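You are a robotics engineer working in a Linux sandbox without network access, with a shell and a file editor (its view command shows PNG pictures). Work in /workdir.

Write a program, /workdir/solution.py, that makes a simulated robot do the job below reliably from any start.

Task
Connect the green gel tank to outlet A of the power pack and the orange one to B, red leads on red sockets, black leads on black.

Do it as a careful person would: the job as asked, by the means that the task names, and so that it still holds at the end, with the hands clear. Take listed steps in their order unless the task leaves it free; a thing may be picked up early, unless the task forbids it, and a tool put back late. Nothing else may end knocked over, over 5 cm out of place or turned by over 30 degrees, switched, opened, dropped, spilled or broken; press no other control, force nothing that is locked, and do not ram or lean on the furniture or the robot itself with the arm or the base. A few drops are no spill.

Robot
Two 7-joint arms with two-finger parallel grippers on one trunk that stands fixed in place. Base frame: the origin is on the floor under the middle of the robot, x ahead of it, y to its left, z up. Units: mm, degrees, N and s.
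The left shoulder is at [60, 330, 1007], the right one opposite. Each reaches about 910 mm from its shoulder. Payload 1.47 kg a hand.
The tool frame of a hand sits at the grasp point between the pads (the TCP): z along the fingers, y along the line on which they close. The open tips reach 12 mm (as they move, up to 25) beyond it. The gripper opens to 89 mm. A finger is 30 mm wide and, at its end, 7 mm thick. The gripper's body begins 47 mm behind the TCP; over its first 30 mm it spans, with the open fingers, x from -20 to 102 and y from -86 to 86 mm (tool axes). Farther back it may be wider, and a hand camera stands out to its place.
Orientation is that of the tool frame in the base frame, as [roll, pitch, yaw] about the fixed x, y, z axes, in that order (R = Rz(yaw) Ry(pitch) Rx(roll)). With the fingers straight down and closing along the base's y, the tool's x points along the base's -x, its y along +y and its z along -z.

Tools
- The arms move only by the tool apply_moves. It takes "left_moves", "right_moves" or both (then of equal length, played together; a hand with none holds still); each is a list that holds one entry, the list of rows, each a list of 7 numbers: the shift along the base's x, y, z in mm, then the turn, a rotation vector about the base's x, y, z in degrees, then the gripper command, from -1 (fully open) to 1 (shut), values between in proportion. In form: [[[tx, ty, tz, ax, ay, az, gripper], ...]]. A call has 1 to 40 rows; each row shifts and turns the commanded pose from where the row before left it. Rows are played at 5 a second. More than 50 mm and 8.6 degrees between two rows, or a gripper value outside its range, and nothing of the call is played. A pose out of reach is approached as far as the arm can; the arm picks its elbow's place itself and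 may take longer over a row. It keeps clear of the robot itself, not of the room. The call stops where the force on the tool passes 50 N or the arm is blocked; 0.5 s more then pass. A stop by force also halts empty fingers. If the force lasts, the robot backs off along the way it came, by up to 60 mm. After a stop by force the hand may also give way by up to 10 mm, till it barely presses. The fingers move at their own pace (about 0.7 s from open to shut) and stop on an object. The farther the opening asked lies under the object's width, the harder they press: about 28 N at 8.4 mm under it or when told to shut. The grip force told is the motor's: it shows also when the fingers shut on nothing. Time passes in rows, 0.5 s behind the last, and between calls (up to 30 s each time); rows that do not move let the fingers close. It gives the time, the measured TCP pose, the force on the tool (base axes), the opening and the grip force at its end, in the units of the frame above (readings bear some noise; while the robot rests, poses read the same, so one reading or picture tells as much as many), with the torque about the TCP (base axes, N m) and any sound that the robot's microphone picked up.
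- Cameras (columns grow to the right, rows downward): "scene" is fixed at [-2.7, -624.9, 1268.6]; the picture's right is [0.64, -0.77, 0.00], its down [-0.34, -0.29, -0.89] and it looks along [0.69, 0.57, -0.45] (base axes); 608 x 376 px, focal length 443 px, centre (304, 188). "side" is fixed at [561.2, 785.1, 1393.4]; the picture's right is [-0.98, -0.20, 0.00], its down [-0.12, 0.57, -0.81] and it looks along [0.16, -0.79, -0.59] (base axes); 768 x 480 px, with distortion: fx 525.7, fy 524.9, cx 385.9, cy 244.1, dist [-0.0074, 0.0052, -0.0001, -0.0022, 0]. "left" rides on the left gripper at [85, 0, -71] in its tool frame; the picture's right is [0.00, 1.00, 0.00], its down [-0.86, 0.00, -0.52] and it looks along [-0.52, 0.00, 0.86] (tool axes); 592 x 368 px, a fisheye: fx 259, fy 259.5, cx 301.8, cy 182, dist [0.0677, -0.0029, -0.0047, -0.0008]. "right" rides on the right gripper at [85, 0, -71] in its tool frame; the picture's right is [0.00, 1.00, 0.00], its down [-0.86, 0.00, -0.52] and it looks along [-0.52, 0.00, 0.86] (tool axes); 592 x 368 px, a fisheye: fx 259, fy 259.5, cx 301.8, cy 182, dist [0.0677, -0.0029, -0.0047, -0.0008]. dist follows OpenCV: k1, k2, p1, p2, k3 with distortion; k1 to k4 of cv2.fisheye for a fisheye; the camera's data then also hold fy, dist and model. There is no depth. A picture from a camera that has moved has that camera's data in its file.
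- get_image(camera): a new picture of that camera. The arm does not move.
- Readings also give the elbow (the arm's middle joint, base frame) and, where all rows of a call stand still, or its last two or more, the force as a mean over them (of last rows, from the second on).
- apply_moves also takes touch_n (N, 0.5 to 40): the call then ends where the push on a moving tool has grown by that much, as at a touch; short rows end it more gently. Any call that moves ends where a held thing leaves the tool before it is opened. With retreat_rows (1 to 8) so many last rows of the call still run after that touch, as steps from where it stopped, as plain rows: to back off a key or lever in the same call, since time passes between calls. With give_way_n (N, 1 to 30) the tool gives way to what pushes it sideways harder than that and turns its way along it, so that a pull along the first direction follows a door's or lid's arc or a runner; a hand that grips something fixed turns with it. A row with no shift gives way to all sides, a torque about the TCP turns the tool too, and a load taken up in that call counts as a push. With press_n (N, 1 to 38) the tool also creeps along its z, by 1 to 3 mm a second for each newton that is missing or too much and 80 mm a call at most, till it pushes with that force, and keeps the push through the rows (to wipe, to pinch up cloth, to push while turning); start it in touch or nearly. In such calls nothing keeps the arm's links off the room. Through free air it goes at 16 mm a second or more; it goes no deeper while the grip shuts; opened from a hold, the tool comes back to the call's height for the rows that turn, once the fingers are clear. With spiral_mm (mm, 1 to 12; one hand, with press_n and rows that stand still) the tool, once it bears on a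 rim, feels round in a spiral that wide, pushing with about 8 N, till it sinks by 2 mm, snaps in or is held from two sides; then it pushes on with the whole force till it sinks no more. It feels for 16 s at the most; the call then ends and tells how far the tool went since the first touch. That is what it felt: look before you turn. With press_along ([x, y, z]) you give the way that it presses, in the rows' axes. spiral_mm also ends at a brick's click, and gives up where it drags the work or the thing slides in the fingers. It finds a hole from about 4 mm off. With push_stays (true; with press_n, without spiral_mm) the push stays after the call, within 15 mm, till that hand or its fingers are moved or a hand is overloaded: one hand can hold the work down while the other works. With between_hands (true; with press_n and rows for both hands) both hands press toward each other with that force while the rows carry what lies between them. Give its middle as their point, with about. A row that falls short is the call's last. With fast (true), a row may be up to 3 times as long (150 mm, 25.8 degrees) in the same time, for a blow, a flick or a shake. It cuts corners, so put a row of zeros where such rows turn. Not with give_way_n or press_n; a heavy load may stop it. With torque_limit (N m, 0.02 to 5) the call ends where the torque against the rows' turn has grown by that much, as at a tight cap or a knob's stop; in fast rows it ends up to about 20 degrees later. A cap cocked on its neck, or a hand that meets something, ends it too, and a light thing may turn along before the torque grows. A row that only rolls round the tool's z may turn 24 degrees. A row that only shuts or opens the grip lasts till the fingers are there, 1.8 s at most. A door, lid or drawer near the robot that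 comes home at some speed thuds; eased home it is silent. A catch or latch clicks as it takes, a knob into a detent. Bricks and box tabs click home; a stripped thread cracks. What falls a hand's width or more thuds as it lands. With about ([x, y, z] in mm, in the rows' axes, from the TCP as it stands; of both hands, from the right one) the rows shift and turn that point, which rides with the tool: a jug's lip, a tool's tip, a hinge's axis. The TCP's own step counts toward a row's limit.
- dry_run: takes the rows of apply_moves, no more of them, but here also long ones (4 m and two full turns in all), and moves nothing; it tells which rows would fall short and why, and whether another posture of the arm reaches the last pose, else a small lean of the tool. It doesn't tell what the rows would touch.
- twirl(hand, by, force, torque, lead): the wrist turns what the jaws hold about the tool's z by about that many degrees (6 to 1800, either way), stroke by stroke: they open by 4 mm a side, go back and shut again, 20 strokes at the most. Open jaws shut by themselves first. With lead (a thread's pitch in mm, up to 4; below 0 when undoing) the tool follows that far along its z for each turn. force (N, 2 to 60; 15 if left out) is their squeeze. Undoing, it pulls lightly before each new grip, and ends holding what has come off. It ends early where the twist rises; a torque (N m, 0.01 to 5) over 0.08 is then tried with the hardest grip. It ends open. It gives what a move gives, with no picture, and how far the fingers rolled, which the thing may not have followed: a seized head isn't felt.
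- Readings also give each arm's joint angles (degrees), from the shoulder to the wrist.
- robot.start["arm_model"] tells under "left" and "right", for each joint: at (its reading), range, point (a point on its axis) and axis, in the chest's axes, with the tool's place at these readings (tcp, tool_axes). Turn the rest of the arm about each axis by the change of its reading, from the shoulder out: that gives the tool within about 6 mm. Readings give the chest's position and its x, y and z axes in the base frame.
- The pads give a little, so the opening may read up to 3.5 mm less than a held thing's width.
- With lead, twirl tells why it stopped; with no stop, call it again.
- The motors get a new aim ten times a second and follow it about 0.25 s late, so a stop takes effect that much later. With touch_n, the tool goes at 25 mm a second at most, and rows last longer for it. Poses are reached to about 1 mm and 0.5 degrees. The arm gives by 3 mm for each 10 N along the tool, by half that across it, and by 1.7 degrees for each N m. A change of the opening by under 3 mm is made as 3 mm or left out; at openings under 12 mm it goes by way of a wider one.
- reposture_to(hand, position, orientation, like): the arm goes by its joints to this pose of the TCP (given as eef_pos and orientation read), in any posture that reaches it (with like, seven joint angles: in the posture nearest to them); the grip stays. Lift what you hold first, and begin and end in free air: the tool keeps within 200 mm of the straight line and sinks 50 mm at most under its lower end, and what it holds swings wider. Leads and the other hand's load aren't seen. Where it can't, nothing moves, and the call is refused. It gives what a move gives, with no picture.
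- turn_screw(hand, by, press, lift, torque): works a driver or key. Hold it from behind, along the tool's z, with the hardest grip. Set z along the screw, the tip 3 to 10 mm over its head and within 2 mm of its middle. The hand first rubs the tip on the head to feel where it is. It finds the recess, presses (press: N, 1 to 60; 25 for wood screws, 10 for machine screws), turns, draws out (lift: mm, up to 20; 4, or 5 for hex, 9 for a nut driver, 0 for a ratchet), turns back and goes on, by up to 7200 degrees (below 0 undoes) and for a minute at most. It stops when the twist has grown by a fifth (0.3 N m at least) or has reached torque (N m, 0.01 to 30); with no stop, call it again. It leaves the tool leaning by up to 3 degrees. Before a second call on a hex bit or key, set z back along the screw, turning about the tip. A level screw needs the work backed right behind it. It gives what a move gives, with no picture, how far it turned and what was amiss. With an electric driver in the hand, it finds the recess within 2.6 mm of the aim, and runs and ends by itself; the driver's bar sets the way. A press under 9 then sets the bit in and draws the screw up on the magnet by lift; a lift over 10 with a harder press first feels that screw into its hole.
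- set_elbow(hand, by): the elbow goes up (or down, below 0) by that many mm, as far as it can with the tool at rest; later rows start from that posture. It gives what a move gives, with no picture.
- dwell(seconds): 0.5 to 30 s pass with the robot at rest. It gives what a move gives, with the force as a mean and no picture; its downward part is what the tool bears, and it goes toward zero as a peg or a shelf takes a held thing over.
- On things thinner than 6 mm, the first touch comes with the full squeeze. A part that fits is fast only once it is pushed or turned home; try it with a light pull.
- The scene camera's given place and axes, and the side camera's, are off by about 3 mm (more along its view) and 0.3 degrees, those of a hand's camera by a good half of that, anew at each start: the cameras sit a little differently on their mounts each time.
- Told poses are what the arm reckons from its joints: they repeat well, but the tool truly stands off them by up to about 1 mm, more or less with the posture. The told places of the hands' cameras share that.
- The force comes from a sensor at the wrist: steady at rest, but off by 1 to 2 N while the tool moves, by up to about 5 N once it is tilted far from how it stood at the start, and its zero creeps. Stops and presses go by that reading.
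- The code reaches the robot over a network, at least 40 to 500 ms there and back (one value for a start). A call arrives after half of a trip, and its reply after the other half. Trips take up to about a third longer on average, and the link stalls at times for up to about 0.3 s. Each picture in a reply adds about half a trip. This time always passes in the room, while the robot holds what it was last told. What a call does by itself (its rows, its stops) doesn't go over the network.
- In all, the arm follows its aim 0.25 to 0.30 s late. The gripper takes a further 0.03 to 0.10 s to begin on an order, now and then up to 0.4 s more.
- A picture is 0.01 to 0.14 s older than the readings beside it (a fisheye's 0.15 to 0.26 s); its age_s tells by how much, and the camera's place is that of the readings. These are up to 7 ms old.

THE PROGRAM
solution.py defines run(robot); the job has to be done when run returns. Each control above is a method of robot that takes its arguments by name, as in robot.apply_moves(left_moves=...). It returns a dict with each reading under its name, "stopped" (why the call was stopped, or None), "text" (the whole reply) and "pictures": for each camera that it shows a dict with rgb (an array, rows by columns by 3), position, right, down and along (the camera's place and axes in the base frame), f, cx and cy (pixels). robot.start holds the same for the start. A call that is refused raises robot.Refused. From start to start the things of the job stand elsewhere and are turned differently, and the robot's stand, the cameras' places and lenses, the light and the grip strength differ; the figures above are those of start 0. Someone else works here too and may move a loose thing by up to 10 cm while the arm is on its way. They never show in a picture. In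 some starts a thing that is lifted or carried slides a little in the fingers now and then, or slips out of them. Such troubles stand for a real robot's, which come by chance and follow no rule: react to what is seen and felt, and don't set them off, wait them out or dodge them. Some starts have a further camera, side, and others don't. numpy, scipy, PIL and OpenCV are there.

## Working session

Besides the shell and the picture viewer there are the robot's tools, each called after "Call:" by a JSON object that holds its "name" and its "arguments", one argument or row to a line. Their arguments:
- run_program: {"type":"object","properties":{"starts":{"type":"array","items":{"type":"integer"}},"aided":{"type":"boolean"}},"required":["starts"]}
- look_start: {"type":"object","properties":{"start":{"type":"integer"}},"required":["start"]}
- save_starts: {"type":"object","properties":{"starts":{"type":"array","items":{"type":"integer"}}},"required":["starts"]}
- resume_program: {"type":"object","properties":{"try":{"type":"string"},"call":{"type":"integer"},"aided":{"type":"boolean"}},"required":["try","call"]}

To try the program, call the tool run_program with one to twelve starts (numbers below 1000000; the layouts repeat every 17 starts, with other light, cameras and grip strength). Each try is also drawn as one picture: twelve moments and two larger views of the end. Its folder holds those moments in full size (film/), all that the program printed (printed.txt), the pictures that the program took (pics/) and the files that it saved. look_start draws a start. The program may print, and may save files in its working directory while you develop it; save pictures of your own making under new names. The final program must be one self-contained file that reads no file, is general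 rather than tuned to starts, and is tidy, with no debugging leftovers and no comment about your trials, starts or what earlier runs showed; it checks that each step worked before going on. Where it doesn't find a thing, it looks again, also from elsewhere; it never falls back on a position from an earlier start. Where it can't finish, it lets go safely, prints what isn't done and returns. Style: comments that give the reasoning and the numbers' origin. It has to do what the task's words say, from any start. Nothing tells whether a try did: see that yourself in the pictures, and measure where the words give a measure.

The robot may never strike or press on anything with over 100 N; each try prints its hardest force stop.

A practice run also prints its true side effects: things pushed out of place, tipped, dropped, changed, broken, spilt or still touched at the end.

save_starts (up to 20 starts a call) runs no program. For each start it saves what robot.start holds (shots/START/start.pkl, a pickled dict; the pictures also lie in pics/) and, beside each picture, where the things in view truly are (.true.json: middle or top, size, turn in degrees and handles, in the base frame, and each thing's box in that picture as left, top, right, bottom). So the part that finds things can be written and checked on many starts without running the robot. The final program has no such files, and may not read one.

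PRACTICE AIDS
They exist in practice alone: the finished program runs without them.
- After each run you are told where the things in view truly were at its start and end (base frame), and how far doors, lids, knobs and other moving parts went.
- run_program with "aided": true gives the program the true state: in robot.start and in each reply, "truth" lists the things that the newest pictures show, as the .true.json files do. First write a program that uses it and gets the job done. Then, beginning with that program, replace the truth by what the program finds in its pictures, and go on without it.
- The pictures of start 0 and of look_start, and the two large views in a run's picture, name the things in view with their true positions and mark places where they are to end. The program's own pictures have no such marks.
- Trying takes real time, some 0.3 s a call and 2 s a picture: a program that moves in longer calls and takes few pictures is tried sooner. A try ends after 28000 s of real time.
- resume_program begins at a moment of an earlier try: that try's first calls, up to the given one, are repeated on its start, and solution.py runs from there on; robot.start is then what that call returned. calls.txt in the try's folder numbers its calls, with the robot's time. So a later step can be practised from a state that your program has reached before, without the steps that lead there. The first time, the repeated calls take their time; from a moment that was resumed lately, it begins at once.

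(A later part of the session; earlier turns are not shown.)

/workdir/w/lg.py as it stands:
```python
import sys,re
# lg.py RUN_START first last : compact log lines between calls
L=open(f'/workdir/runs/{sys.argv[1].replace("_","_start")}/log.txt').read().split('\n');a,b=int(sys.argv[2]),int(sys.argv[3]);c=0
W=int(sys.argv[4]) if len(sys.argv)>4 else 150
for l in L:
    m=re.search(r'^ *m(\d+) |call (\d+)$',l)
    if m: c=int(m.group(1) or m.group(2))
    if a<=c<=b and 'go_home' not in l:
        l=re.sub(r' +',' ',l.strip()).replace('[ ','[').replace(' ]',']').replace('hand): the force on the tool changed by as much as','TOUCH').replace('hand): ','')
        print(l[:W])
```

```bash
cd /workdir && ls && cat mk.sh && wc -l src/*.py && python3 w/lg.py 057_187007 440 472 220
```

```text
mk.sh
pics
runs
shots
solution.py
src
start0
w
#!/bin/bash
# mk.sh = dev build with logging; mk.sh final = clean build
cd /workdir
if [ "$1" = final ]; then cat src/*.py > solution.py; else cat src/*.py w/dev.py $1 > solution.py; fi
python3 -c "import ast;ast.parse(open('solution.py').read())" && (python3 -m pyflakes solution.py 2>/dev/null; wc -l solution.py)
   73 src/10_head.py
  303 src/20_see.py
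  247 src/30_hand.py
  124 src/40_bench.py
  809 src/50_worker.py
 1556 total
m440 r t935 12 [577.1 -128.1 925.9] F [-0.4 -0.9 0.3] w 12.0 J [11 17 -9 138 126 76 -158]
= haul right ([577.7 -129.6 926.] (0 90 55)) -> True
< come_over True
> plug_in right (orange red False) call 440
> approach right (orange red False) call 440
m441 r t936 2 [578.3 -129.7 925.8] F [-0.3 -0.6 -0.1] w 12.0 J [11 17 -9 137 125 77 -158]
m442 r t939 5 [578.4 -130.2 880.7] F [-0.2 -0.6 0.4] w 12.0 J [10 25 -8 136 126 81 -162]
v57 right (r [571 257 834] -147 0) (r [663 111 780] 83 90) (b [668 152 780] 82 90) (b [721 255 834] -151 0) (b [736 -104 834] -54 0) (b [655 59 780] -97 90) (r [618 -332 746] -19 90) (r [589 -114 875] -32 1)
held truth centre in tool [-5.2 -0.6 19.6] tilt 1
= find_tip v57 [-34.4 -0.2 18.6] 16 -> (0.32 [-34.4 -0.2 18.6] 10.00)
= find_hole v57 [588.2 -114.3 821.6] [-0. -0. -1.] -> (0.05 [589.5 -136.8 821.6] black)
m444 r t941 3 [583. -133.5 881.] F [-0.5 -0.4 0.2] w 12.0 J [10 26 -9 135 126 81 -162]
v58 right (r [571 257 834] -147 0) (r [663 111 780] 83 90) (b [668 152 780] 82 90) (b [721 255 834] -151 0) (b [736 -104 834] -54 0) (b [655 59 780] -97 90) (r [623 -334 746] -19 90) (r [594 -117 875] -32 1)
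held truth centre in tool [-5.4 -0.6 19.8] tilt 1
= find_tip v58 [-34.4 -0.2 18.6] 16 -> (0.30 [-34.7 -0.3 18.6] 10.00)
= find_hole v58 [593.9 -118.3 821.6] [-0. -0. -1.] -> (-0.00 [582.8 -108.4 821.6] black)
m446 r t943 4 [571.8 -125.4 880.9] F [-0.3 -0.7 0.1] w 12.0 J [10 24 -8 137 127 81 -163]
v59 right (r [571 257 834] -147 0) (r [663 111 780] 83 90) (b [668 152 780] 82 90) (b [721 255 834] -151 0) (b [736 -104 834] -55 0) (b [655 59 780] -97 90) (r [623 -334 746] -19 90) (r [583 -109 875] -32 1)
held truth centre in tool [-5.4 -0.3 20.1] tilt 1
= find_tip v59 [-34.7 -0.3 18.6] 16 -> (0.25 [-34.7 0.1 18.6] 10.25)
= find_hole v59 [582.4 -110.3 821.6] [-0. -0. -1.] -> (0.08 [586.1 -113.5 821.6] red)
m448 r t945 5 [589.1 -137.5 881.4] F [-0.5 -0.6 0.1] w 12.0 J [10 26 -9 134 126 81 -161]
v60 right (r [571 257 834] -147 0) (r [663 111 780] 83 90) (b [668 152 780] 82 90) (b [721 255 834] -151 0) (b [736 -104 834] -55 0) (b [655 59 780] -97 90) (r [623 -334 746] -19 90) (r [600 -122 876] -32 1)
held truth centre in tool [-4.9 -0.1 19.4] tilt 1
= find_tip v60 [-34.7 0.1 18.6] 16 -> (0.28 [-34.4 -0.2 18.6] 10.00)
= find_hole v60 [599.6 -122.3 821.6] [-0. -0. -1.] -> (0.01 [604.9 -136.2 821.6] black)
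m450 r t948 6 [565.3 -121. 880.6] F [-0.2 -0.6 0.2] w 12.0 J [11 24 -8 138 128 81 -164]
v61 right (r [571 257 834] -147 0) (r [663 111 780] 83 90) (b [668 152 780] 82 90) (b [721 255 834] -151 0) (b [736 -104 834] -55 0) (b [655 59 780] -97 90) (r [623 -334 746] -19 90) (r [577 -105 875] -32 1)
held truth centre in tool [-5.2 -0.1 20.1] tilt 1
= find_tip v61 [-34.4 -0.2 18.6] 16 -> (0.13 [-35.1 -0.1 18.6] 10.75)
= find_hole v61 [576.7 -106.3 821.6] [-0. -0. -1.] -> (0.02 [576. -132.3 821.6] black)
m452 r t950 4 [565.8 -121.6 911.4] F [-0.4 -0.5 -0.1] w 12.0 J [11 18 -8 139 127 78 -160]
> come_over right (orange red False) call 452
m453 r t956 12 [578.3 -239.4 920.6] F [-0.2 -0.8 0.2] w 12.0 J [1 20 -16 136 111 86 -154]
m454 r t958 9 [576.5 -239.4 920.7] F [-0.1 -0.2 0.] w 12.0 J [6 15 -17 120 70 69 -63]
= haul right ([577.6 -239.6 920.6] [0. 90. 55.]) ([577.6 -239.6 920.6] (0.00 20 55.00)) -> True
m455 r t960 7 [578.5 -238.7 921.] F [0. -0.2 -0.5] w 12.0 J [25 2 -14 130 -6 28 16]
= haul right ([577.6 -239.6 920.6] (0 20 0)) -> True
v62 right (r [663 111 780] 83 90) (b [736 -104 834] -55 0) (b [655 59 780] -97 90) (r [626 -334 746] -15 90) (r [579 -238 901] -89 70)
held truth centre in tool [-6. -0.8 18.5] tilt 70
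= find_tank v62 orange [664.1 -110.4 802.6] (230 180) -> (0.59 ([663.6 -110.2 802.6] -177.11))
m457 r t963 7 [577.3 -239.8 920.8] F [-0.2 -0.5 -0.1] w 12.0 J [9 15 -20 119 70 70 -64]
= haul right ([577.1 -239.3 920.6] (0 20 55)) -> True
m458 r t965 4 [576.9 -240.2 920.] F [-0.3 -0.3 -0.2] w 12.0 J [6 12 -18 131 91 66 -104]
= haul right ([577.1 -239.3 920.6] (0 50 55)) -> True
m459 r t966 4 [577.5 -239. 920.4] F [-0.2 -0.3 0.] w 12.0 J [3 16 -17 136 108 79 -143]
= haul right ([577.1 -239.3 920.6] (0 80 55)) -> True
m460 r t972 11 [577.2 -128.6 926.5] F [-0.3 -0.7 -0.3] w 12.0 J [11 17 -8 138 126 76 -158]
= haul right ([577.1 -129.3 926.7] (0 90 55)) -> True
< come_over True
m461 r t973 2 [577.1 -129.8 927.3] F [-0.3 -0.3 -0.1] w 12.0 J [11 17 -9 138 126 76 -158]
m462 r t975 5 [577.6 -128.9 881.7] F [-0.3 -0.5 -0.3] w 12.0 J [10 25 -8 136 126 81 -162]
v63 right (r [571 257 834] -147 0) (r [663 111 780] 83 90) (b [668 152 780] 82 90) (b [721 255 834] -151 0) (b [736 -104 834] -55 0) (b [655 59 780] -97 90) (r [609 -337 746] 177 90) (r [588 -113 876] -31 1)
held truth centre in tool [-5.3 -0.5 19.] tilt 1
= find_tip v63 [-35.1 -0.1 18.6] 16 -> (0.32 [-34.1 -0.1 18.6] 9.50)
= find_hole v63 [587.7 -114. 821.6] [-0. -0. -1.] -> (0.08 [589. -136.7 821.6] black)
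m464 r t977 3 [582.5 -133.3 880.5] F [-0.4 -0.5 0.] w 12.0 J [10 26 -8 135 126 81 -162]
v64 right (r [571 257 834] -147 0) (r [663 111 780] 83 90) (b [668 152 780] 82 90) (b [721 255 834] -151 0) (b [736 -104 834] -55 0) (b [655 59 780] -97 90) (r [610 -337 746] 177 90) (r [593 -117 874] -32 1)
held truth centre in tool [-6. -0.7 19.4] tilt 1
= find_tip v64 [-34.1 -0.1 18.6] 16 -> (0.28 [-34.4 -0.2 18.6] 9.75)
= find_hole v64 [593.4 -118. 821.6] [-0. -0. -1.] -> (0.00 [582.2 -108.3 821.6] black)
m466 r t979 4 [571.3 -125.4 880.9] F [-0.3 -0.6 -0.2] w 12.0 J [10 24 -8 137 127 81 -163]
v65 right (r [571 257 834] -147 0) (r [663 111 780] 83 90) (b [668 152 780] 82 90) (b [721 255 834] -151 0) (b [736 -104 834] -55 0) (b [655 59 780] -97 90) (r [609 -337 746] 177 90) (r [582 -110 875] -31 1)
held truth centre in tool [-5.3 -0.6 19.1] tilt 1
= find_tip v65 [-34.4 -0.2 18.6] 16 -> (0.22 [-34.4 0.2 18.6] 10.00)
= find_hole v65 [582. -110. 821.6] [-0. -0. -1.] -> (0.08 [586.3 -113.5 821.6] red)
m468 r t982 5 [588.6 -137.2 881.6] F [-0.4 -0.5 0.] w 12.0 J [9 26 -9 134 126 81 -161]
v66 right (r [571 257 834] -147 0) (r [663 111 780] 83 90) (b [668 152 780] 82 90) (b [721 255 834] -151 0) (b [736 -104 834] -55 0) (b [655 59 780] -97 90) (r [612 -337 746] -3 90) (r [600 -121 875] -31 1)
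held truth centre in tool [-5.9 0.1 19.9] tilt 1
= find_tip v66 [-34.4 0.2 18.6] 16 -> (0.28 [-34.4 -0.2 18.6] 9.75)
= find_hole v66 [599.2 -122. 821.6] [-0. -0. -1.] -> (0.02 [588.4 -111.6 821.6] black)
m470 r t984 6 [565.4 -121. 881.] F [-0.3 -0.8 0.] w 12.0 J [10 24 -7 138 128 81 -164]
v67 right (r [571 257 834] -147 0) (r [663 111 780] 83 90) (b [668 152 780] 82 90) (b [721 255 834] -151 0) (b [736 -104 834] -55 0) (b [655 59 780] -97 90) (r [609 -337 746] 177 90) (r [577 -105 875] -31 1)
held truth centre in tool [-5.5 -0.2 20.1] tilt 1
= find_tip v67 [-34.4 -0.2 18.6] 16 -> (0.13 [-34.9 -0. 18.6] 10.75)
= find_hole v67 [576.2 -106. 821.6] [-0. -0. -1.] -> (0.02 [565.4 -96.2 821.6] black)
m472 r t986 3 [565.5 -121.4 910.4] F [-0.3 -0.8 -0.3] w 12.0 J [11 18 -8 139 127 78 -161]
> come_over right (orange red False) call 472
```

```bash
cd /workdir && cat src/10_head.py src/20_see.py
```

```text
"""Wire two gel tanks to a power pack with four banana leads.

Each hand works the tank on its own side of the pack.  It takes a plug from the table across the
barrel, with its camera on the cable's side, so that pin and socket show between the fingers in one
picture and the camera's errors cancel.  A lead goes to the tank first and then to the pack, which
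the other hand holds down.  Units: mm, degrees, N; base frame unless said otherwise.
"""
from collections import namedtuple
from contextlib import contextmanager, suppress
from itertools import product

import cv2
import numpy as np
from scipy.ndimage import grey_closing, map_coordinates
from scipy.optimize import minimize
from scipy.spatial.transform import Rotation

X, Y, UP = np.eye(3)

# The equipment's sizes, measured in the hand cameras' pictures.  Heights count from the table.
TANK_HALF = (108, 55)
FEET_ASIDE = 43                                 # from the tank's middle line
LID_TOP = 62
POST_TOP = 81
POST_ALONG = {'red': 76, 'black': -76}          # from the lid's middle, toward its red end
PACK_HALF = (75, 95)
PACK_TOP = 94
SOCKET_HEIGHT = 42
# Sockets to the left of the middle of the pack's face: outlet A (green tank), outlet B (orange).
SOCKET_LEFT = {('green', 'black'): 68, ('green', 'red'): 26,
               ('orange', 'black'): -26, ('orange', 'red'): -68}
PIN = 16                # a plug is a 16 mm pin, a 32 mm barrel and a 10 mm sleeve
PLUG_RADIUS = 6
TIP_TO_MIDDLE = 29

# The gripper.  With the jaws nearly shut the fingertips stand 25 mm beyond the TCP.
FINGERTIP = 25
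JAWS = 22               # 5 mm of play on each side of a barrel, and narrow enough between leads
SNUG = 15               # the narrowest opening that does not yet touch a barrel
GRIP_BACK = 6.5         # this far behind a plug's middle the 30 mm pads end 4.5 mm short of the pin
# Outline of one finger and its links: (tool z, reach in y beyond the pad, half width in x).
FINGER = ((25, 7, 15), (8, 12, 15), (-22, 19, 15), (-37, 37, 15), (-50, 46, 31), (-77, 46, 31))

Pose = namedtuple('Pose', 'at heading')
# A plug's heading runs from pin to cable, and its tilt raises the cable's end.
Plug = namedtuple('Plug', 'at heading colour score crowd tilt', defaults=[0])


class Trouble(Exception):
    """A step did not work out; the caller looks again and tries anew."""


def toward(heading):
    return np.array([np.cos(np.radians(heading)), np.sin(np.radians(heading)), 0.0])


def heading_of(vector):
    return float(np.degrees(np.arctan2(vector[1], vector[0])))


def wrap(angle, near=0):
    """The angle, give or take whole turns, that lies within half a turn of `near`."""
    return (angle - near + 180) % 360 - 180 + near


def norm(vector):
    return float(np.linalg.norm(vector))


def unit(vector):
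    return vector / norm(vector)


# ---------------------------------------------------------------------------------------- seeing

def finger_points(width):
    """Corners of both fingers' outlines in the tool frame, one array for each finger."""
    return [np.array([(sx * half, side * (width / 2 + y), z) for z, reach, half in FINGER
                      for y in (0, reach) for sx in (-1, 1)]) for side in (-1, 1)]


class View:
    """A hand camera's picture with its fisheye model."""

    def __init__(self, picture, mount, shift, width):
        """`mount` is the camera's told place and axes on the tool, `shift` what it is off by."""
        self.eye = np.array(picture['position'], float)
        self.axes = np.column_stack([picture[k] for k in ('right', 'down', 'along')])
        self.focal = np.array([picture['f'], picture.get('fy', picture['f'])])
        self.centre = np.array([picture['cx'], picture['cy']])
        self.dist = np.array(picture['dist'], float)
        self.tool = self.axes @ mount[1].T
        self.tcp = self.eye - self.tool @ mount[0]
        self.eye += self.tool @ shift
        # Table, floor and walls are grey, so the median tint of the picture is the colour cast.
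        rgb = np.asarray(picture['rgb'], np.float32)
        lit = rgb[rgb.min(axis=2) > 25]
        self.rgb = rgb / np.median(lit / lit.mean(axis=1, keepdims=True), axis=0)
        # The black fingers look like black plugs, so what they cover counts as unseen.
        self.open = np.ones(rgb.shape[:2], np.uint8)
        for finger in finger_points(width):
            for k in range(0, len(finger) - 4, 4):
                corners = self.pixels(self.tcp + finger[k:k + 8] @ self.tool.T)
                cv2.fillConvexPoly(self.open, cv2.convexHull(np.int32(corners)), 0)
        self.open = cv2.erode(self.open, np.ones((7, 7), np.uint8))     # and 3 px of blur

    def pixels(self, points):
        q = (points - self.eye) @ self.axes
        off = np.hypot(q[..., 0], q[..., 1])
        angle = np.arctan2(off, q[..., 2])
        bent = angle * np.polyval([*self.dist[3::-1], 1], angle ** 2)
        pixels = q[..., :2] * (bent / np.maximum(off, 1e-9))[..., None] * self.focal + self.centre
        return np.where(angle[..., None] < 1.5, pixels, pixels * 9)     # the model ends near 90 deg

    def onto(self, point, plane, normal):
        """Where the line of sight through `point` meets the plane through `plane`."""
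        ray = point - self.eye
        return self.eye + ray * ((plane - self.eye) @ normal) / (ray @ normal)


class Chart:
    """A view redrawn true to scale on a plane, with x down the rows and y along the columns."""

    def __init__(self, view, middle, half, step, axes=(X, Y)):
        self.middle, self.step, self.axes = np.array(middle, float), step, np.array(axes)
        self.half = np.round(np.array(half) / step).astype(int)
        rows, columns = np.mgrid[-self.half[0]:self.half[0] + 1, -self.half[1]:self.half[1] + 1]
        points = self.middle + np.dstack([rows, columns]) * step @ self.axes
        pixels = view.pixels(points).astype(np.float32)
        rgb = cv2.remap(view.rgb, pixels, None, cv2.INTER_CUBIC, borderMode=cv2.BORDER_REPLICATE)
        # The offset keeps the grain in dark parts from showing as colour.
        self.red, self.green, self.blue = np.maximum(rgb, 0).transpose(2, 0, 1) + 6
        rim = np.linalg.norm((pixels - view.centre) / view.focal, axis=2) > 1.12    # lens's edge
        self.seen = (cv2.remap(view.open, pixels, None, cv2.INTER_NEAREST) > 0) & ~rim

    def darkness(self, widest):
        """0 to 1: how much darker than their surroundings things up to `widest` across are.

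        Green is used because red and black leads are equally dark in it."""
        size = int(widest / self.step) | 1
        ground = cv2.morphologyEx(cv2.GaussianBlur(self.green, (0, 0), 1.2 / self.step), cv2.MORPH_CLOSE,
                                  cv2.getStructuringElement(cv2.MORPH_ELLIPSE, (size, size)))
        return np.clip(1 - self.green / ground, 0, 1) * self.seen

    def offsets(self, pattern, turn):
        c, s = np.cos(np.radians(turn)), np.sin(np.radians(turn))
        return pattern[:, :2] @ [[c, s], [-s, c]] / self.step

    def read(self, layer, pattern, pose):
        """The layer's weighted sum under a pattern laid at the given pose."""
        spots = self.half + self.axes @ (pose.at - self.middle) / self.step \
            + self.offsets(pattern, pose.heading)
        return float(map_coordinates(layer, spots.T, order=1) @ pattern[:, 2])

    def response(self, layer, pattern, turn):
        """What `read` gives at every pixel."""
        spots = np.round(self.offsets(pattern, turn)).astype(int)
        reach = np.abs(spots).max(axis=0)
        kernel = np.zeros(2 * reach + 1, np.float32)
        np.add.at(kernel, tuple((spots + reach).T), pattern[:, 2])
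        return cv2.filter2D(np.float32(layer), -1, kernel, borderType=cv2.BORDER_REPLICATE)

    def matches(self, parts, turns=(0,), apart=10):
        """Yields (score, pose) of a thing, the best first.

        Its parts are pairs of layer and pattern.  The weakest part gives the score, so that all
        of them have to be there; all together then settle the pose."""
        best = np.full(self.seen.shape, -np.inf, np.float32)
        best_turn = np.zeros_like(best)
        for turn in turns:
            weakest = np.min([self.response(*part, turn) for part in parts], axis=0)
            best_turn[weakest > best] = turn
            best = np.maximum(best, weakest)

        def pose(x):
            return Pose(self.middle + x[:2] @ self.axes, x[2] if len(turns) > 1 else turns[0])

        while True:
            peak = np.unravel_index(best.argmax(), best.shape)
            start = np.r_[(peak - self.half) * self.step, best_turn[peak]]
            simplex = start + np.vstack([np.zeros(3), np.diag([self.step, self.step, 3])])
            fit = minimize(lambda x: -sum(self.read(*part, pose(x)) for part in parts), start,
                           method='Nelder-Mead', options={'initial_simplex': simplex, 'maxfev': 200})
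            yield float(best[peak]), pose(fit.x)
            cv2.circle(best, (int(peak[1]), int(peak[0])), int(apart / self.step), -9, -1)


def patch(xs, ys, weight, pitch=1.0):
    """Points (x, y, weight) that fill a rectangle and share the weight."""
    x, y = np.meshgrid(*(np.linspace(a, b, int(abs(b - a) / pitch) + 1) for a, b in (xs, ys)))
    return np.column_stack([x.ravel(), y.ravel(), np.full(x.size, weight / x.size)])


def both_sides(xs, ys, weight, pitch=1.0):
    half = patch(xs, ys, weight / 2, pitch)
    return np.vstack([half, half * [1, -1, 1]])


def arc(radii, start, weight, span=60):
    points = [r * toward(a)[:2] for r in radii for a in range(start, start + span, 15)]
    return np.column_stack([points, np.full(len(points), weight / len(points))])


def excess(a, b):
    """By how much one colour channel outweighs another, whatever the brightness."""
    return (a - b) / (a + b)


def lid_pattern():
    """The whole lid, and a 6 mm band on each side of its edge that pins the edge down."""
    long, wide = TANK_HALF
    parts = [patch((-long, long), (-wide, wide), 0.5, 4)]
    for offset, weight in ((-1, 0.125), (1, -0.125)):
        band = np.array([1, 6]) * offset
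        ends = patch(long + band, (-wide, wide), weight / 2, 2)
        parts += [both_sides((-long, long), wide + band, weight, 2), ends, ends * [-1, 1, 1]]
    return np.vstack(parts)


def find_tank(view, colour, middle, half):
    """Score (1: all of it in plain view) and pose of a lid in the plane of `middle`.

    The heading points to the red post."""
    chart = Chart(view, middle, half, 2)
    warm, yellow = excess(chart.red, chart.green), excess(chart.green, chart.blue)
    # The lids reach 0.25 in this measure, their glow on the white pack 0.08.
    tint = np.minimum(warm if colour == 'orange' else -warm, yellow)
    lid = np.clip((tint - 0.12) / 0.05, -1, 1) * chart.seen
    score, tank = next(chart.matches([(lid, lid_pattern())], range(-90, 90, 4)))
    redness = {}
    for heading in (tank.heading, tank.heading + 180):
        post = tank.at + POST_ALONG['red'] * toward(heading) + (POST_TOP - LID_TOP) * UP
        top = Chart(view, post, (9, 9), 1)
        redness[heading] = np.median(excess(top.red, top.green))
    return score, Pose(tank.at, wrap(max(redness, key=redness.get)))


def find_pack(view, middle, half):
    """Score and pose of the pack's top; the heading points from its face to its back.

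    It is known by its vents: six dark lines of 140 mm, from 3 to 53 mm behind the middle."""
    chart = Chart(view, middle, half, 1.25)
    vents = [patch((x - 1, x + 1), (-68, 68), 1 / 6) for x in range(3, 54, 10)]
    ribs = [patch((x - 1, x + 1), (-68, 68), -1 / 7) for x in range(-2, 59, 10)]
    plain = [both_sides((0, 56), (72, 80), -0.15), both_sides((0, 56), (60, 68), 0.15),
             patch((-14, -4), (-68, 68), -0.2), patch((60, 68), (-68, 68), -0.2)]
    return next(chart.matches([(chart.darkness(9), np.vstack(vents + ribs + plain))],
                              np.arange(-45, 46, 1.5)))


def find_edge(view, start, outward):
    """How far the bare table goes on from `start`, up to 300 mm: its shade is even till there."""
    chart = Chart(view, start + 160 * outward, (120, 160), 1, (X, outward))
    # The median along the table's depth leaves only narrow dips of the cables, which are closed.
    shade = grey_closing(np.median(np.log(chart.green), axis=0), 13)
    # Within 10 mm a soft shadow changes the shade by a tenth, the drop to the floor by a half.
    steps = np.flatnonzero(np.abs(shade[10:] - shade[:-10]) > 0.25)
    return min(steps[0] + 10, 300) if steps.size else 300


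# A plug as seen from above, about its middle, with x from the pin to the cable: a dark barrel with
# light flanks that ends at the pin and goes on as a thin cable, and the pin's yellow.
BARREL = np.vstack([patch((-11, 17), (-4.5, 4.5), 1), both_sides((-11, 17), (8, 11), -0.8),
                    both_sides((-26, -15), (3.5, 6), -0.3), patch((20, 40), (-1.5, 1.5), 0.2),
                    both_sides((26, 40), (5, 8), -0.2)])
BRASS = [np.vstack([patch((-27, -15), (-1.2, 1.2), 1), patch((-27, -15), flank, -1)])
         for flank in ((4, 6), (-6, -4))]
CORE = patch((-10, 16), (-4, 4), 1)
FINGER_ROOM = both_sides((-10, 23), (8.5, 19), 1)


def find_plugs(view, middle, half, axes=(X, Y), solid=0.68):
    """The free plugs that lie in a plane through `middle`.

    `solid` is how much of a barrel has to be dark; two cables side by side stay under 0.68."""
    chart = Chart(view, middle, half, 1, axes)
    dark = np.clip((chart.darkness(35) - 0.2) / 0.3, 0, 1)      # a lead gives 0.6, its shadow 0.2
    yellow = np.minimum(chart.red, chart.green) - chart.blue
    brass = np.clip(yellow / cv2.blur(chart.green, (25, 25)), 0, 0.25) * chart.seen * 6
    parts = [(dark, BARREL)] * 2 + [(brass, pattern) for pattern in BRASS]
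    plugs = []
    for count, (score, pose) in enumerate(chart.matches(parts, range(-180, 180, 10), apart=11)):
        if score < 0.2 or count == 40:
            return plugs
        # A pin that points down looks dull, but a clear barrel, which gives 1.1, makes up for it.
        score = max(score, chart.read(dark, BARREL, pose) - 0.5)
        redness = chart.read(excess(chart.red, chart.green), CORE, pose)
        if score > 0.4 and chart.read(dark, CORE, pose) > solid \
                and all(norm(pose.at - p.at) > 9 for p in plugs):
            plugs.append(Plug(*pose, 'red' if redness > 0.25 else 'black', score,
                              chart.read(np.float32(dark > 0.7), FINGER_ROOM, pose)))


def find_hole(view, guess, inward):
    """Score, place and colour of the empty socket near `guess`, on a face square to `inward`.

    Its mouth is a light ring, 2.9 mm in radius, round a dark hole."""
    across = unit(view.tool[:, 1] - inward * (view.tool[:, 1] @ inward))
    chart = Chart(view, guess, (22, 18), 0.3, (np.cross(inward, across), across))
    light = np.log(cv2.GaussianBlur(chart.green + chart.blue, (0, 0), 1))
    # Every sixth of the ring has to be lighter than both sides of it, which no edge or letter is.
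    sixths = [np.vstack([arc([2.6, 2.9, 3.2], start, 1), arc(beside, start, -1)])
              for start in range(0, 360, 60) for beside in ([0.6, 1.2], [4.6, 5.2])]
    score, hole = next(chart.matches([(light, sixth) for sixth in sixths]))
    redness = chart.read(excess(chart.red, chart.green), arc([5, 6], 0, 1, 360), hole)
    return score, hole.at, 'red' if redness > 0.25 else 'black'


def find_tip(view, guess, within):
    """Score and place of the held pin's tip, both it and `guess` in the tool frame, and how long
    a piece of the pin shows before the barrel.

    One view leaves its depth open: it is taken to lie at the guess's tool z."""
    chart = Chart(view, view.tcp + view.tool @ guess, (within + 15, 7), 0.3, view.tool.T[:2])
    brass = excess(np.minimum(chart.red, chart.green), chart.blue)
    end = np.vstack([patch((0.3, 4), (-1, 1), 1, 0.5), patch((-4, -0.3), (-1, 1), -1, 0.5)])
    sides = [np.vstack([patch((1.5, 5), (-1, 1), 1, 0.5), patch((1.5, 5), ys, -1, 0.5)])
             for ys in ((3, 4), (-4, -3))]
    for score, seen in chart.matches([(brass, part) for part in (end, end, *sides)], apart=2):
        tip = view.tool.T @ (seen.at - view.tcp)
        # The jaws hold the plug in their middle, or beside a cable that they caught with it.
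        if abs(tip[1]) < 2.5 and abs(tip[0] - guess[0]) < within or score < 0:
            break
    along = [chart.read(brass, patch((x, x), (-1, 1), 1, 0.5), seen) for x in np.arange(1.5, 18, 0.25)]
    return score, tip, 1.5 + 0.25 * np.sum(np.minimum.accumulate(along) > np.median(along[:10]) / 2)


def find_camera_shift(view, width):
    """Score, and the shift of the camera on its mount that makes it see the fingertips in place.

    A camera sits up to 4 mm off, which would use up the play between the jaws and a plug."""
    middle = np.array([13.8, 0, FINGERTIP])     # of the fingertips' corners on the camera's side
    chart = Chart(view, view.tcp + view.tool @ middle, (9, 22), 0.3, view.tool.T[:2])
    end = np.vstack([patch((-2, -0.3), (2, 5), -1, 0.5), patch((0.3, 2), (2, 5), 1, 0.5)])
    pad = np.vstack([patch((-8, -1), (1, 2.7), -1, 0.5), patch((-8, -1), (-1.3, 0.4), 1, 0.5)])
    edges = [(edge + [0, width / 2, 0]) * [1, side, 1] for edge in (end, pad) for side in (-1, 1)]
    score, seen = next(chart.matches([(np.log(chart.green), edge) for edge in edges]))
    return score, middle - view.tool.T @ (seen.at - view.tcp)


def nearest_point(*sights):
    """The point nearest to some (eye, point) lines of sight, and by how much they miss it."""
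    across = [np.eye(3) - np.outer(p - eye, p - eye) / norm(p - eye) ** 2 for eye, p in sights]
    point = np.linalg.solve(sum(across), sum(m @ eye for m, (eye, _) in zip(across, sights)))
    return point, sum(norm(m @ (point - eye)) for m, (eye, _) in zip(across, sights))


def same_plug(plugs, at):
    """The one that is meant at this place; a plug's shadow may lie nearer, but it scores less."""
    return min(plugs, key=lambda plug: norm(plug.at - at) - 25 * plug.score)


def fit_plug(views, plug):
    """The plug in space, from a view from above and one from aside; None if they do not agree.

    Each view shows it best in a plane that holds its axis and faces the camera.  The axis is where
    the two planes of sight through the plug meet."""
    at, axis = plug.at, toward(plug.heading)
    for _ in range(3):
        sights, normals = [], []
        for view in views:
            axes = np.array([axis, unit(np.cross(at - view.eye, axis))])
            # From aside, a highlight may cover two fifths of the barrel.
            seen = [other for other in find_plugs(view, at, (70, 70), axes, solid=0.55)
                    if other.colour == plug.colour and abs(other.heading) < 50]
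            if not seen:
                return None
            other = same_plug(seen, at)
            sights.append((view.eye, other.at))
            normals.append(np.cross(other.at - view.eye, toward(other.heading)[:2] @ axes))
        at, miss = nearest_point(*sights)
        axis = unit(np.cross(*normals) * (np.cross(*normals) @ axis))
    if miss > 4:
        return None
    return plug._replace(at=at, heading=heading_of(axis), tilt=float(np.degrees(np.arcsin(axis[2]))))
```

```bash
cd /workdir && cat src/30_hand.py src/40_bench.py
```

```text
# ---------------------------------------------------------------------------------------- moving

def tool_axes(angles):
    """The tool's axes for (heading, pitch, roll).

    At zero the fingers point down and tool x, the camera's side, lies along the heading.  Pitch
    raises tool x; roll turns about it and swings the fingers to the left."""
    heading, pitch, roll = angles
    return Rotation.from_euler('ZYX', [heading, -pitch, roll], degrees=True).as_matrix() * [1, -1, -1]


def turn_between(a, b):
    return Rotation.from_matrix(b @ a.T).as_rotvec(degrees=True)


class Link:
    """The robot and its latest reply, which holds the readings of both arms."""

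    def __init__(self, robot):
        self.robot, self.reply = robot, robot.start
        self.snapped = False            # whether a plug has been heard going home

    def call(self, tool, **arguments):
        try:
            self.reply = getattr(self.robot, tool)(**arguments)
        except self.robot.Refused as refusal:
            raise Trouble(f'{tool} was refused ({refusal})') from None
        self.snapped |= 'snap' in str(self.reply.get('heard'))
        return self.reply


class Hand:
    """One arm.  Its heading counts whole turns, as the wrist cannot go round and round."""

    # N m per radian, fitted to how the tool gives under known loads.
    JOINT_STIFFNESS = np.array([1400, 1200, 750, 750, 1000, 550, 1e9])

    def __init__(self, link, name):
        self.link, self.name, self.side = link, name, 1 if name == 'left' else -1
        self.model = link.reply['arm_model'][name]
        self.chest = np.array(link.reply['chest position'], float)
        self.shoulder = self.chest + self.model['point'][0]
        picture = link.reply['pictures'][name]
        self.mount = (self.axes.T @ (picture['position'] - self.tcp),
                      self.axes.T @ np.column_stack([picture[k] for k in ('right', 'down', 'along')]))
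        self.camera_shift = np.zeros(3)
        self.opening = JAWS
        wound = self.bearing(self.tcp) + self.side * self.read('joint angles')[6]
        self.angles = np.array([wrap(heading_of(self.axes[:, 0]), wound), 0, 0])
        self.tip = None                 # of the held plug's pin, in the tool frame
        self.askew = 0                  # about how far the pin points up, toward the wrist
        self.lean = 0                   # about tool y, while a pin that sits askew is pushed in

    def read(self, what):
        return np.array(self.link.reply[f'{self.name}_{what}'], float)

    @property
    def tcp(self):
        return self.read('eef_pos')

    @property
    def axes(self):
        return Rotation.from_euler('xyz', self.read('orientation'), degrees=True).as_matrix()

    @property
    def wrench(self):
        return np.r_[self.read('wrist_force'), self.read('torque')]

    def bearing(self, point):
        """Heading from the shoulder to a point; the last joint turns 175 deg either way of it."""
        return heading_of(point - self.shoulder)

    def reaches(self, at, angles):
        """By the arm's model the wrist is 247 mm behind the TCP and 76 aside; it gets 649 far."""
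        fingers = tool_axes(angles)[:, 2]
        offset = at - 247 * fingers - self.shoulder
        return np.hypot(offset @ fingers, norm(np.cross(offset, fingers)) - 76) < 638

    def within_reach(self, at, angles):
        """The place, drawn in toward the shoulder at its height as far as the arm needs."""
        at = np.array(at, float)
        while not self.reaches(at, angles) and norm((at - self.shoulder)[:2]) > 400:
            at -= 5 * toward(self.bearing(at))
        return at

    def reaching(self, at):
        """The pose at a place, or as near as it gets, pitched no more than it takes to reach it.

        Pitch adds up to 140 mm of reach; nearer in it would lay the tool on the forearm's line."""
        pitch = next((pitch for pitch in range(0, 45, 5) if self.reaches(at, (0, pitch, 0))), 45)
        return self.within_reach(at, (0, pitch, 0)), (0, pitch, 0)

    def look(self):
        picture = self.link.robot.get_image(camera=self.name)['pictures'][self.name]
        return View(picture, self.mount, self.camera_shift, float(self.read('gripper_width')))

    def play(self, steps, **options):
        """Plays (shift, turn) steps and tells whether something stopped them."""
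        rows = [[*map(float, step), 1 - 2 * self.opening / 89] for step in steps]
        for first in range(0, len(rows), 40):
            reply = self.link.call('apply_moves', **{f'{self.name}_moves': [rows[first:first + 40]]},
                                   **options)
            if reply['stopped']:
                return True
        return False

    def grip(self, opening):
        self.opening = opening
        self.play([np.zeros(6)])

    def steady_force(self):
        """The force as a mean over a second at rest; a single reading is 0.4 N off."""
        self.play([np.zeros(6)] * 5)
        return self.read('mean force')

    def press(self, push, **options):
        """Stands for two seconds, in which the robot builds up this push."""
        self.play([np.zeros(6)] * 10, press_n=norm(push), press_along=list(push / norm(push)),
                  **options)

    def travel(self, way, step, **options):
        """Follows (position, angles) waypoints, None for unchanged; tells whether it was stopped."""
        poses, self.lean = [(self.tcp, self.angles)], 0
        for goal, goal_angles in way:
            at, angles = poses[-1]
            goal = at if goal is None else np.array(goal, float)
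            goal_angles = angles if goal_angles is None else np.array(goal_angles, float)
            count = int(max(norm(goal - at) / step, np.abs(goal_angles - angles).sum() / 8)) + 1
            for pose in zip(np.linspace(at, goal, count + 1)[1:-1],
                            np.linspace(angles, goal_angles, count + 1)[1:-1]):
                # A turn on the way may carry the wrist out of reach.
                poses.append((self.within_reach(*pose) if norm(goal_angles - angles) else pose[0], pose[1]))
            poses.append((goal, goal_angles))
        steps, at, axes = [], self.tcp, self.axes
        for goal, angles in poses[1:]:
            change = np.r_[goal - at, turn_between(axes, tool_axes(angles))]
            parts = int(max(norm(change[:3]) / 49, norm(change[3:]) / 8.5)) + 1
            steps += [change / parts] * parts
            at, axes = goal, tool_axes(angles)
        # A row at rest lets the arm catch up, since a picture is older than its reply.
        stopped = self.play(steps + [np.zeros(6)] * (not options), **options)
        astray = norm(turn_between(self.axes, axes)) > 6 or norm(self.tcp - at) > 15
        self.angles = angles if not stopped and not astray else \
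            min(poses, key=lambda pose: norm(turn_between(self.axes, tool_axes(pose[1]))))[1]
        if astray and not stopped:
            raise Trouble('a pose is out of reach')
        return stopped

    def go(self, *way, step=40):
        """A move through free air."""
        if self.travel(way, step):
            raise Trouble(f'the {self.name} arm was stopped: {self.link.reply["stopped"]}')

    def haul(self, *way):
        """A move on which a lead may catch; tells whether it got through.

        3.5 N at a corner would swing a tank round, and the reading drifts by half of that.  So a
        real pull is told by its easing when the hand gives way."""
        holding = self.holds_plug()
        for goal in way:
            for _ in range(8):
                before = self.wrench[:3]
                if not self.travel([goal], 10, touch_n=2):
                    break
                if holding and not self.holds_plug():
                    raise Trouble('the plug has slipped out')
                pull = self.steady_force()
                self.go((self.tcp + 12 * unit(pull - before), None))
                if norm(self.steady_force() - pull) > 0.8:
                    return False
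            else:
                return False
        return True

    def feel(self, at, newtons=3, step=5):
        """A slow move that ends at a touch; tells whether there was one."""
        return self.travel([(at, None)], step, touch_n=newtons)

    def raise_elbow(self):
        """Tipping the tool up swings the elbow out and down, toward what stands beside the table."""
        if self.read('elbow')[2] < self.shoulder[2] + 180 and abs(self.read('joint angles')[2]) > 15:
            with suppress(Trouble):
                self.link.call('set_elbow', hand=self.name, by=150.0)

    def reposture(self, at, angles):
        """Goes by the joints toward the plain posture: elbow on top and forearm not rolled."""
        bearing = self.bearing(at)
        like = [-self.side * bearing, 5, 0, 110, 0, 70 - angles[1], self.side * (angles[0] - bearing)]
        orientation = Rotation.from_matrix(tool_axes(angles)).as_euler('xyz', degrees=True)
        self.link.call('reposture_to', hand=self.name, position=[*map(float, at)],
                       orientation=[*map(float, orientation)], like=[*map(float, like)])
        if norm(turn_between(self.axes, tool_axes(angles))) > 6:
            raise Trouble('the arm did not get back into its plain posture')
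        self.angles = np.array(angles, float)

    def unwind(self, at, angles):
        """Gets to a pose in the plain posture: left to itself, the elbow drifts.

        A wrist that has folded the wrong way can only be turned back with the tool on the
        forearm's line, which is at a pitch of about 60 deg."""
        try:
            self.reposture(at, angles)
        except Trouble:
            with suppress(Trouble):
                self.go((at, (0, 60, 0)))
            self.reposture(at, (0, 60, 0))
            self.go((at, angles))
            self.reposture(at, angles)

    def compliance(self):
        """How far the tool gives (mm, deg) under a wrench (N, N m) in the present posture."""
        turn, shift, points, directions = np.eye(3), self.chest, [], []
        for point, axis, zero, angle in zip(*(np.array(self.model[k]) for k in ('point', 'axis', 'at')),
                                            self.read('joint angles')):
            points.append(turn @ point + shift)
            directions.append(turn @ axis)
            joint = Rotation.from_rotvec(axis * (angle - zero), degrees=True).as_matrix()
            turn, shift = turn @ joint, shift + turn @ (point - joint @ point)
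        jacobian = np.hstack([np.cross(directions, self.tcp - points) / 1000, directions]).T
        give = jacobian / self.JOINT_STIFFNESS @ jacobian.T * np.repeat([1000, 57.3], 3)[:, None]
        # The tool's own give: 0.29 mm/N along the fingers, 0.19 across, 1.66 deg per N m.
        give[:3, :3] += 0.19 * np.eye(3) + 0.10 * np.outer(self.axes[:, 2], self.axes[:, 2])
        give[3:, 3:] += 1.66 * np.eye(3)
        return give

    def bear(self, push, point, rest, advance=np.zeros(3)):
        """Makes a point of the tool push with just this force, square and with no side load.

        The arm gives about 1 mm/N, and not along the load: a plain push would bind a pin in its
        socket.  So the command leads by the give to come.  `rest` is the wrench in free air."""
        lever = self.axes @ point
        square = tool_axes(self.angles) @ Rotation.from_rotvec(self.lean * Y, degrees=True).as_matrix()
        wanted = -np.r_[push, np.cross(lever / 1000, push)]
        step = self.compliance() @ (self.wrench - rest - wanted)
        step += np.r_[advance + lever - square @ point, turn_between(self.axes, square)]
        count = max(3, int(norm(step[:3]) / 4))
        return self.play([step / count] * count)

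    def unload(self, point, rest):
        for _ in range(2):
            self.bear(np.zeros(3), point, rest)

    def holds_plug(self):
        # The barrel is 12 mm thick; the pads give up to 3.5, and a cable beside it adds up to 3.
        return self.opening == 0 and 8.5 < self.read('gripper_width') < 15.5


# ------------------------------------------------------------------------------ where things are

Socket = namedtuple('Socket', 'tank colour on_pack')


def describe(socket):
    place = f'outlet {"AB"[socket.tank == "orange"]}' if socket.on_pack else f'the {socket.tank} tank'
    return f'{socket.colour} socket of {place}'


def lying_height(tilt):
    """How high a plug's middle is when it rests on its barrel's rims or on its 4 mm pin's tip."""
    sin, cos = np.sin(np.radians(tilt)), np.cos(np.radians(tilt))
    return max(ahead * sin + radius * cos
               for ahead, radius in ((TIP_TO_MIDDLE, 2), (13, PLUG_RADIUS), (-19, PLUG_RADIUS)))


def box_distance(points, pose, half, top):
    """How far points lie outside a box that stands on the table; below zero inside."""
    along, across = toward(pose.heading), toward(pose.heading + 90)
    out = np.column_stack([np.abs((points - pose.at) @ along) - half[0],
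                           np.abs((points - pose.at) @ across) - half[1], points[:, 2] - top])
    return np.linalg.norm(np.maximum(out, 0), axis=1) + np.minimum(out.max(axis=1), 0)


def gripper_points():
    """Points on the outside of the gripper, its jaws ready for a plug, in the tool frame."""
    points = [np.linspace(finger[k], finger[k + 4], 6)
              for finger in finger_points(JAWS) for k in range(len(finger) - 4)]
    points.append([(104, y, -69) for y in (-25, 25)] + [(-54, y, -84) for y in (-30, 30)])
    return np.vstack(points)            # the last are the camera and the box on the other side


class Bench:
    """What is known of the table, the pack, the tanks and the plugs that are in."""

    GRIPPER = gripper_points()

    def __init__(self):
        self.table = None
        self.pack = None
        self.tanks = {}
        self.seated = set()     # the sockets that have a plug in them
        self.part_way = set()   # those of them whose plug has not snapped home

    def level(self, point, height):
        return np.array([point[0], point[1], self.table + height])

    def mouth(self, socket):
        """The middle of a socket's mouth, and the way into it."""
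        if socket.on_pack:
            inward, left = toward(self.pack.heading), toward(self.pack.heading + 90)
            at = self.pack.at - PACK_HALF[0] * inward + SOCKET_LEFT[socket[:2]] * left
            return self.level(at, SOCKET_HEIGHT), inward
        tank = self.tanks[socket.tank]
        return self.level(tank.at + POST_ALONG[socket.colour] * toward(tank.heading), POST_TOP), -UP

    def clearance(self, points):
        """The least distance from these points to the pack, the tanks and the seated plugs."""
        boxes = [(self.pack, PACK_HALF, PACK_TOP)]
        for name, tank in self.tanks.items():
            boxes.append((tank, TANK_HALF, LID_TOP))
            for colour in POST_ALONG:
                post = Socket(name, colour, False)
                # A seated plug and the upright start of its cable stand 70 mm above the post.
                boxes.append((Pose(self.mouth(post)[0], tank.heading), (13, 13),
                              POST_TOP + 70 * (post in self.seated)))
        for socket in self.seated:
            if socket.on_pack:
                at, inward = self.mouth(socket)
                boxes.append((Pose(at - 21 * inward, self.pack.heading), (21, 6), SOCKET_HEIGHT + 6))
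        return min(box_distance(points, pose, half, self.table + top).min()
                   for pose, half, top in boxes)

    def room(self, at, angles):
        return self.clearance(at + self.GRIPPER @ tool_axes(angles).T)

    def survey(self, views):
        """Finds both tanks, the pack between them and the table's height in a view of each side.

        Gives the tanks' colours, or None."""
        def best_tank(view, names, heights):
            return max(((*find_tank(view, name, [*view.tcp[:2] + [80, 0], z], (280, 330)), name)
                        for name in names for z in heights), key=lambda found: found[0])

        # A lid has its true size only in a chart at its true height.
        lids = [best_tank(view, ('green', 'orange'), view.tcp[2] - np.arange(150, 330, 25))
                for view in views]
        names = [name for _, _, name in lids]
        if min(score for score, _, _ in lids) < 0.4 or names[0] == names[1]:
            return None
        # The two views of the pack's top then give the height to a few millimetres.
        top = (lids[0][1].at + lids[1][1].at) / 2 + (PACK_TOP - LID_TOP) * UP
        for _ in range(2):
            packs = [find_pack(view, top, (220, 200)) for view in views]
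            top, miss = nearest_point(*((view.eye, pack.at) for view, (_, pack) in zip(views, packs)))
        if min(score for score, _ in packs) < 0.17 or miss > 12:
            return None
        self.table = top[2] - PACK_TOP
        self.pack = Pose(top, np.mean([pack.heading for _, pack in packs]))
        for view, name in zip(views, names):
            self.tanks[name] = best_tank(view, [name], [self.table + LID_TOP])[1]
        return names

    def track_tank(self, view, name):
        """Follows a tank, which may have been moved by up to 10 cm, if enough of it is seen."""
        known = self.tanks[name]
        score, tank = find_tank(view, name, self.level(known.at, LID_TOP), (230, 180))
        if score > 0.4:
            self.tanks[name] = Pose(tank.at, known.heading + wrap(2 * (tank.heading - known.heading)) / 2)

    def track_pack(self, view):
        score, pack = find_pack(view, self.level(self.pack.at, PACK_TOP), (190, 200))
        if score > 0.17:
            self.pack = pack
        return score > 0.17

    def hides(self, point, eye):
        return self.clearance(np.linspace(point, eye, 60)[1:]) <= 0

    def free_plugs(self, view, middle, half):
        """Plugs in a level plane, without those that would lie behind something solid."""
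        return [plug for plug in find_plugs(view, middle, half) if not self.hides(plug.at, view.eye)]
```

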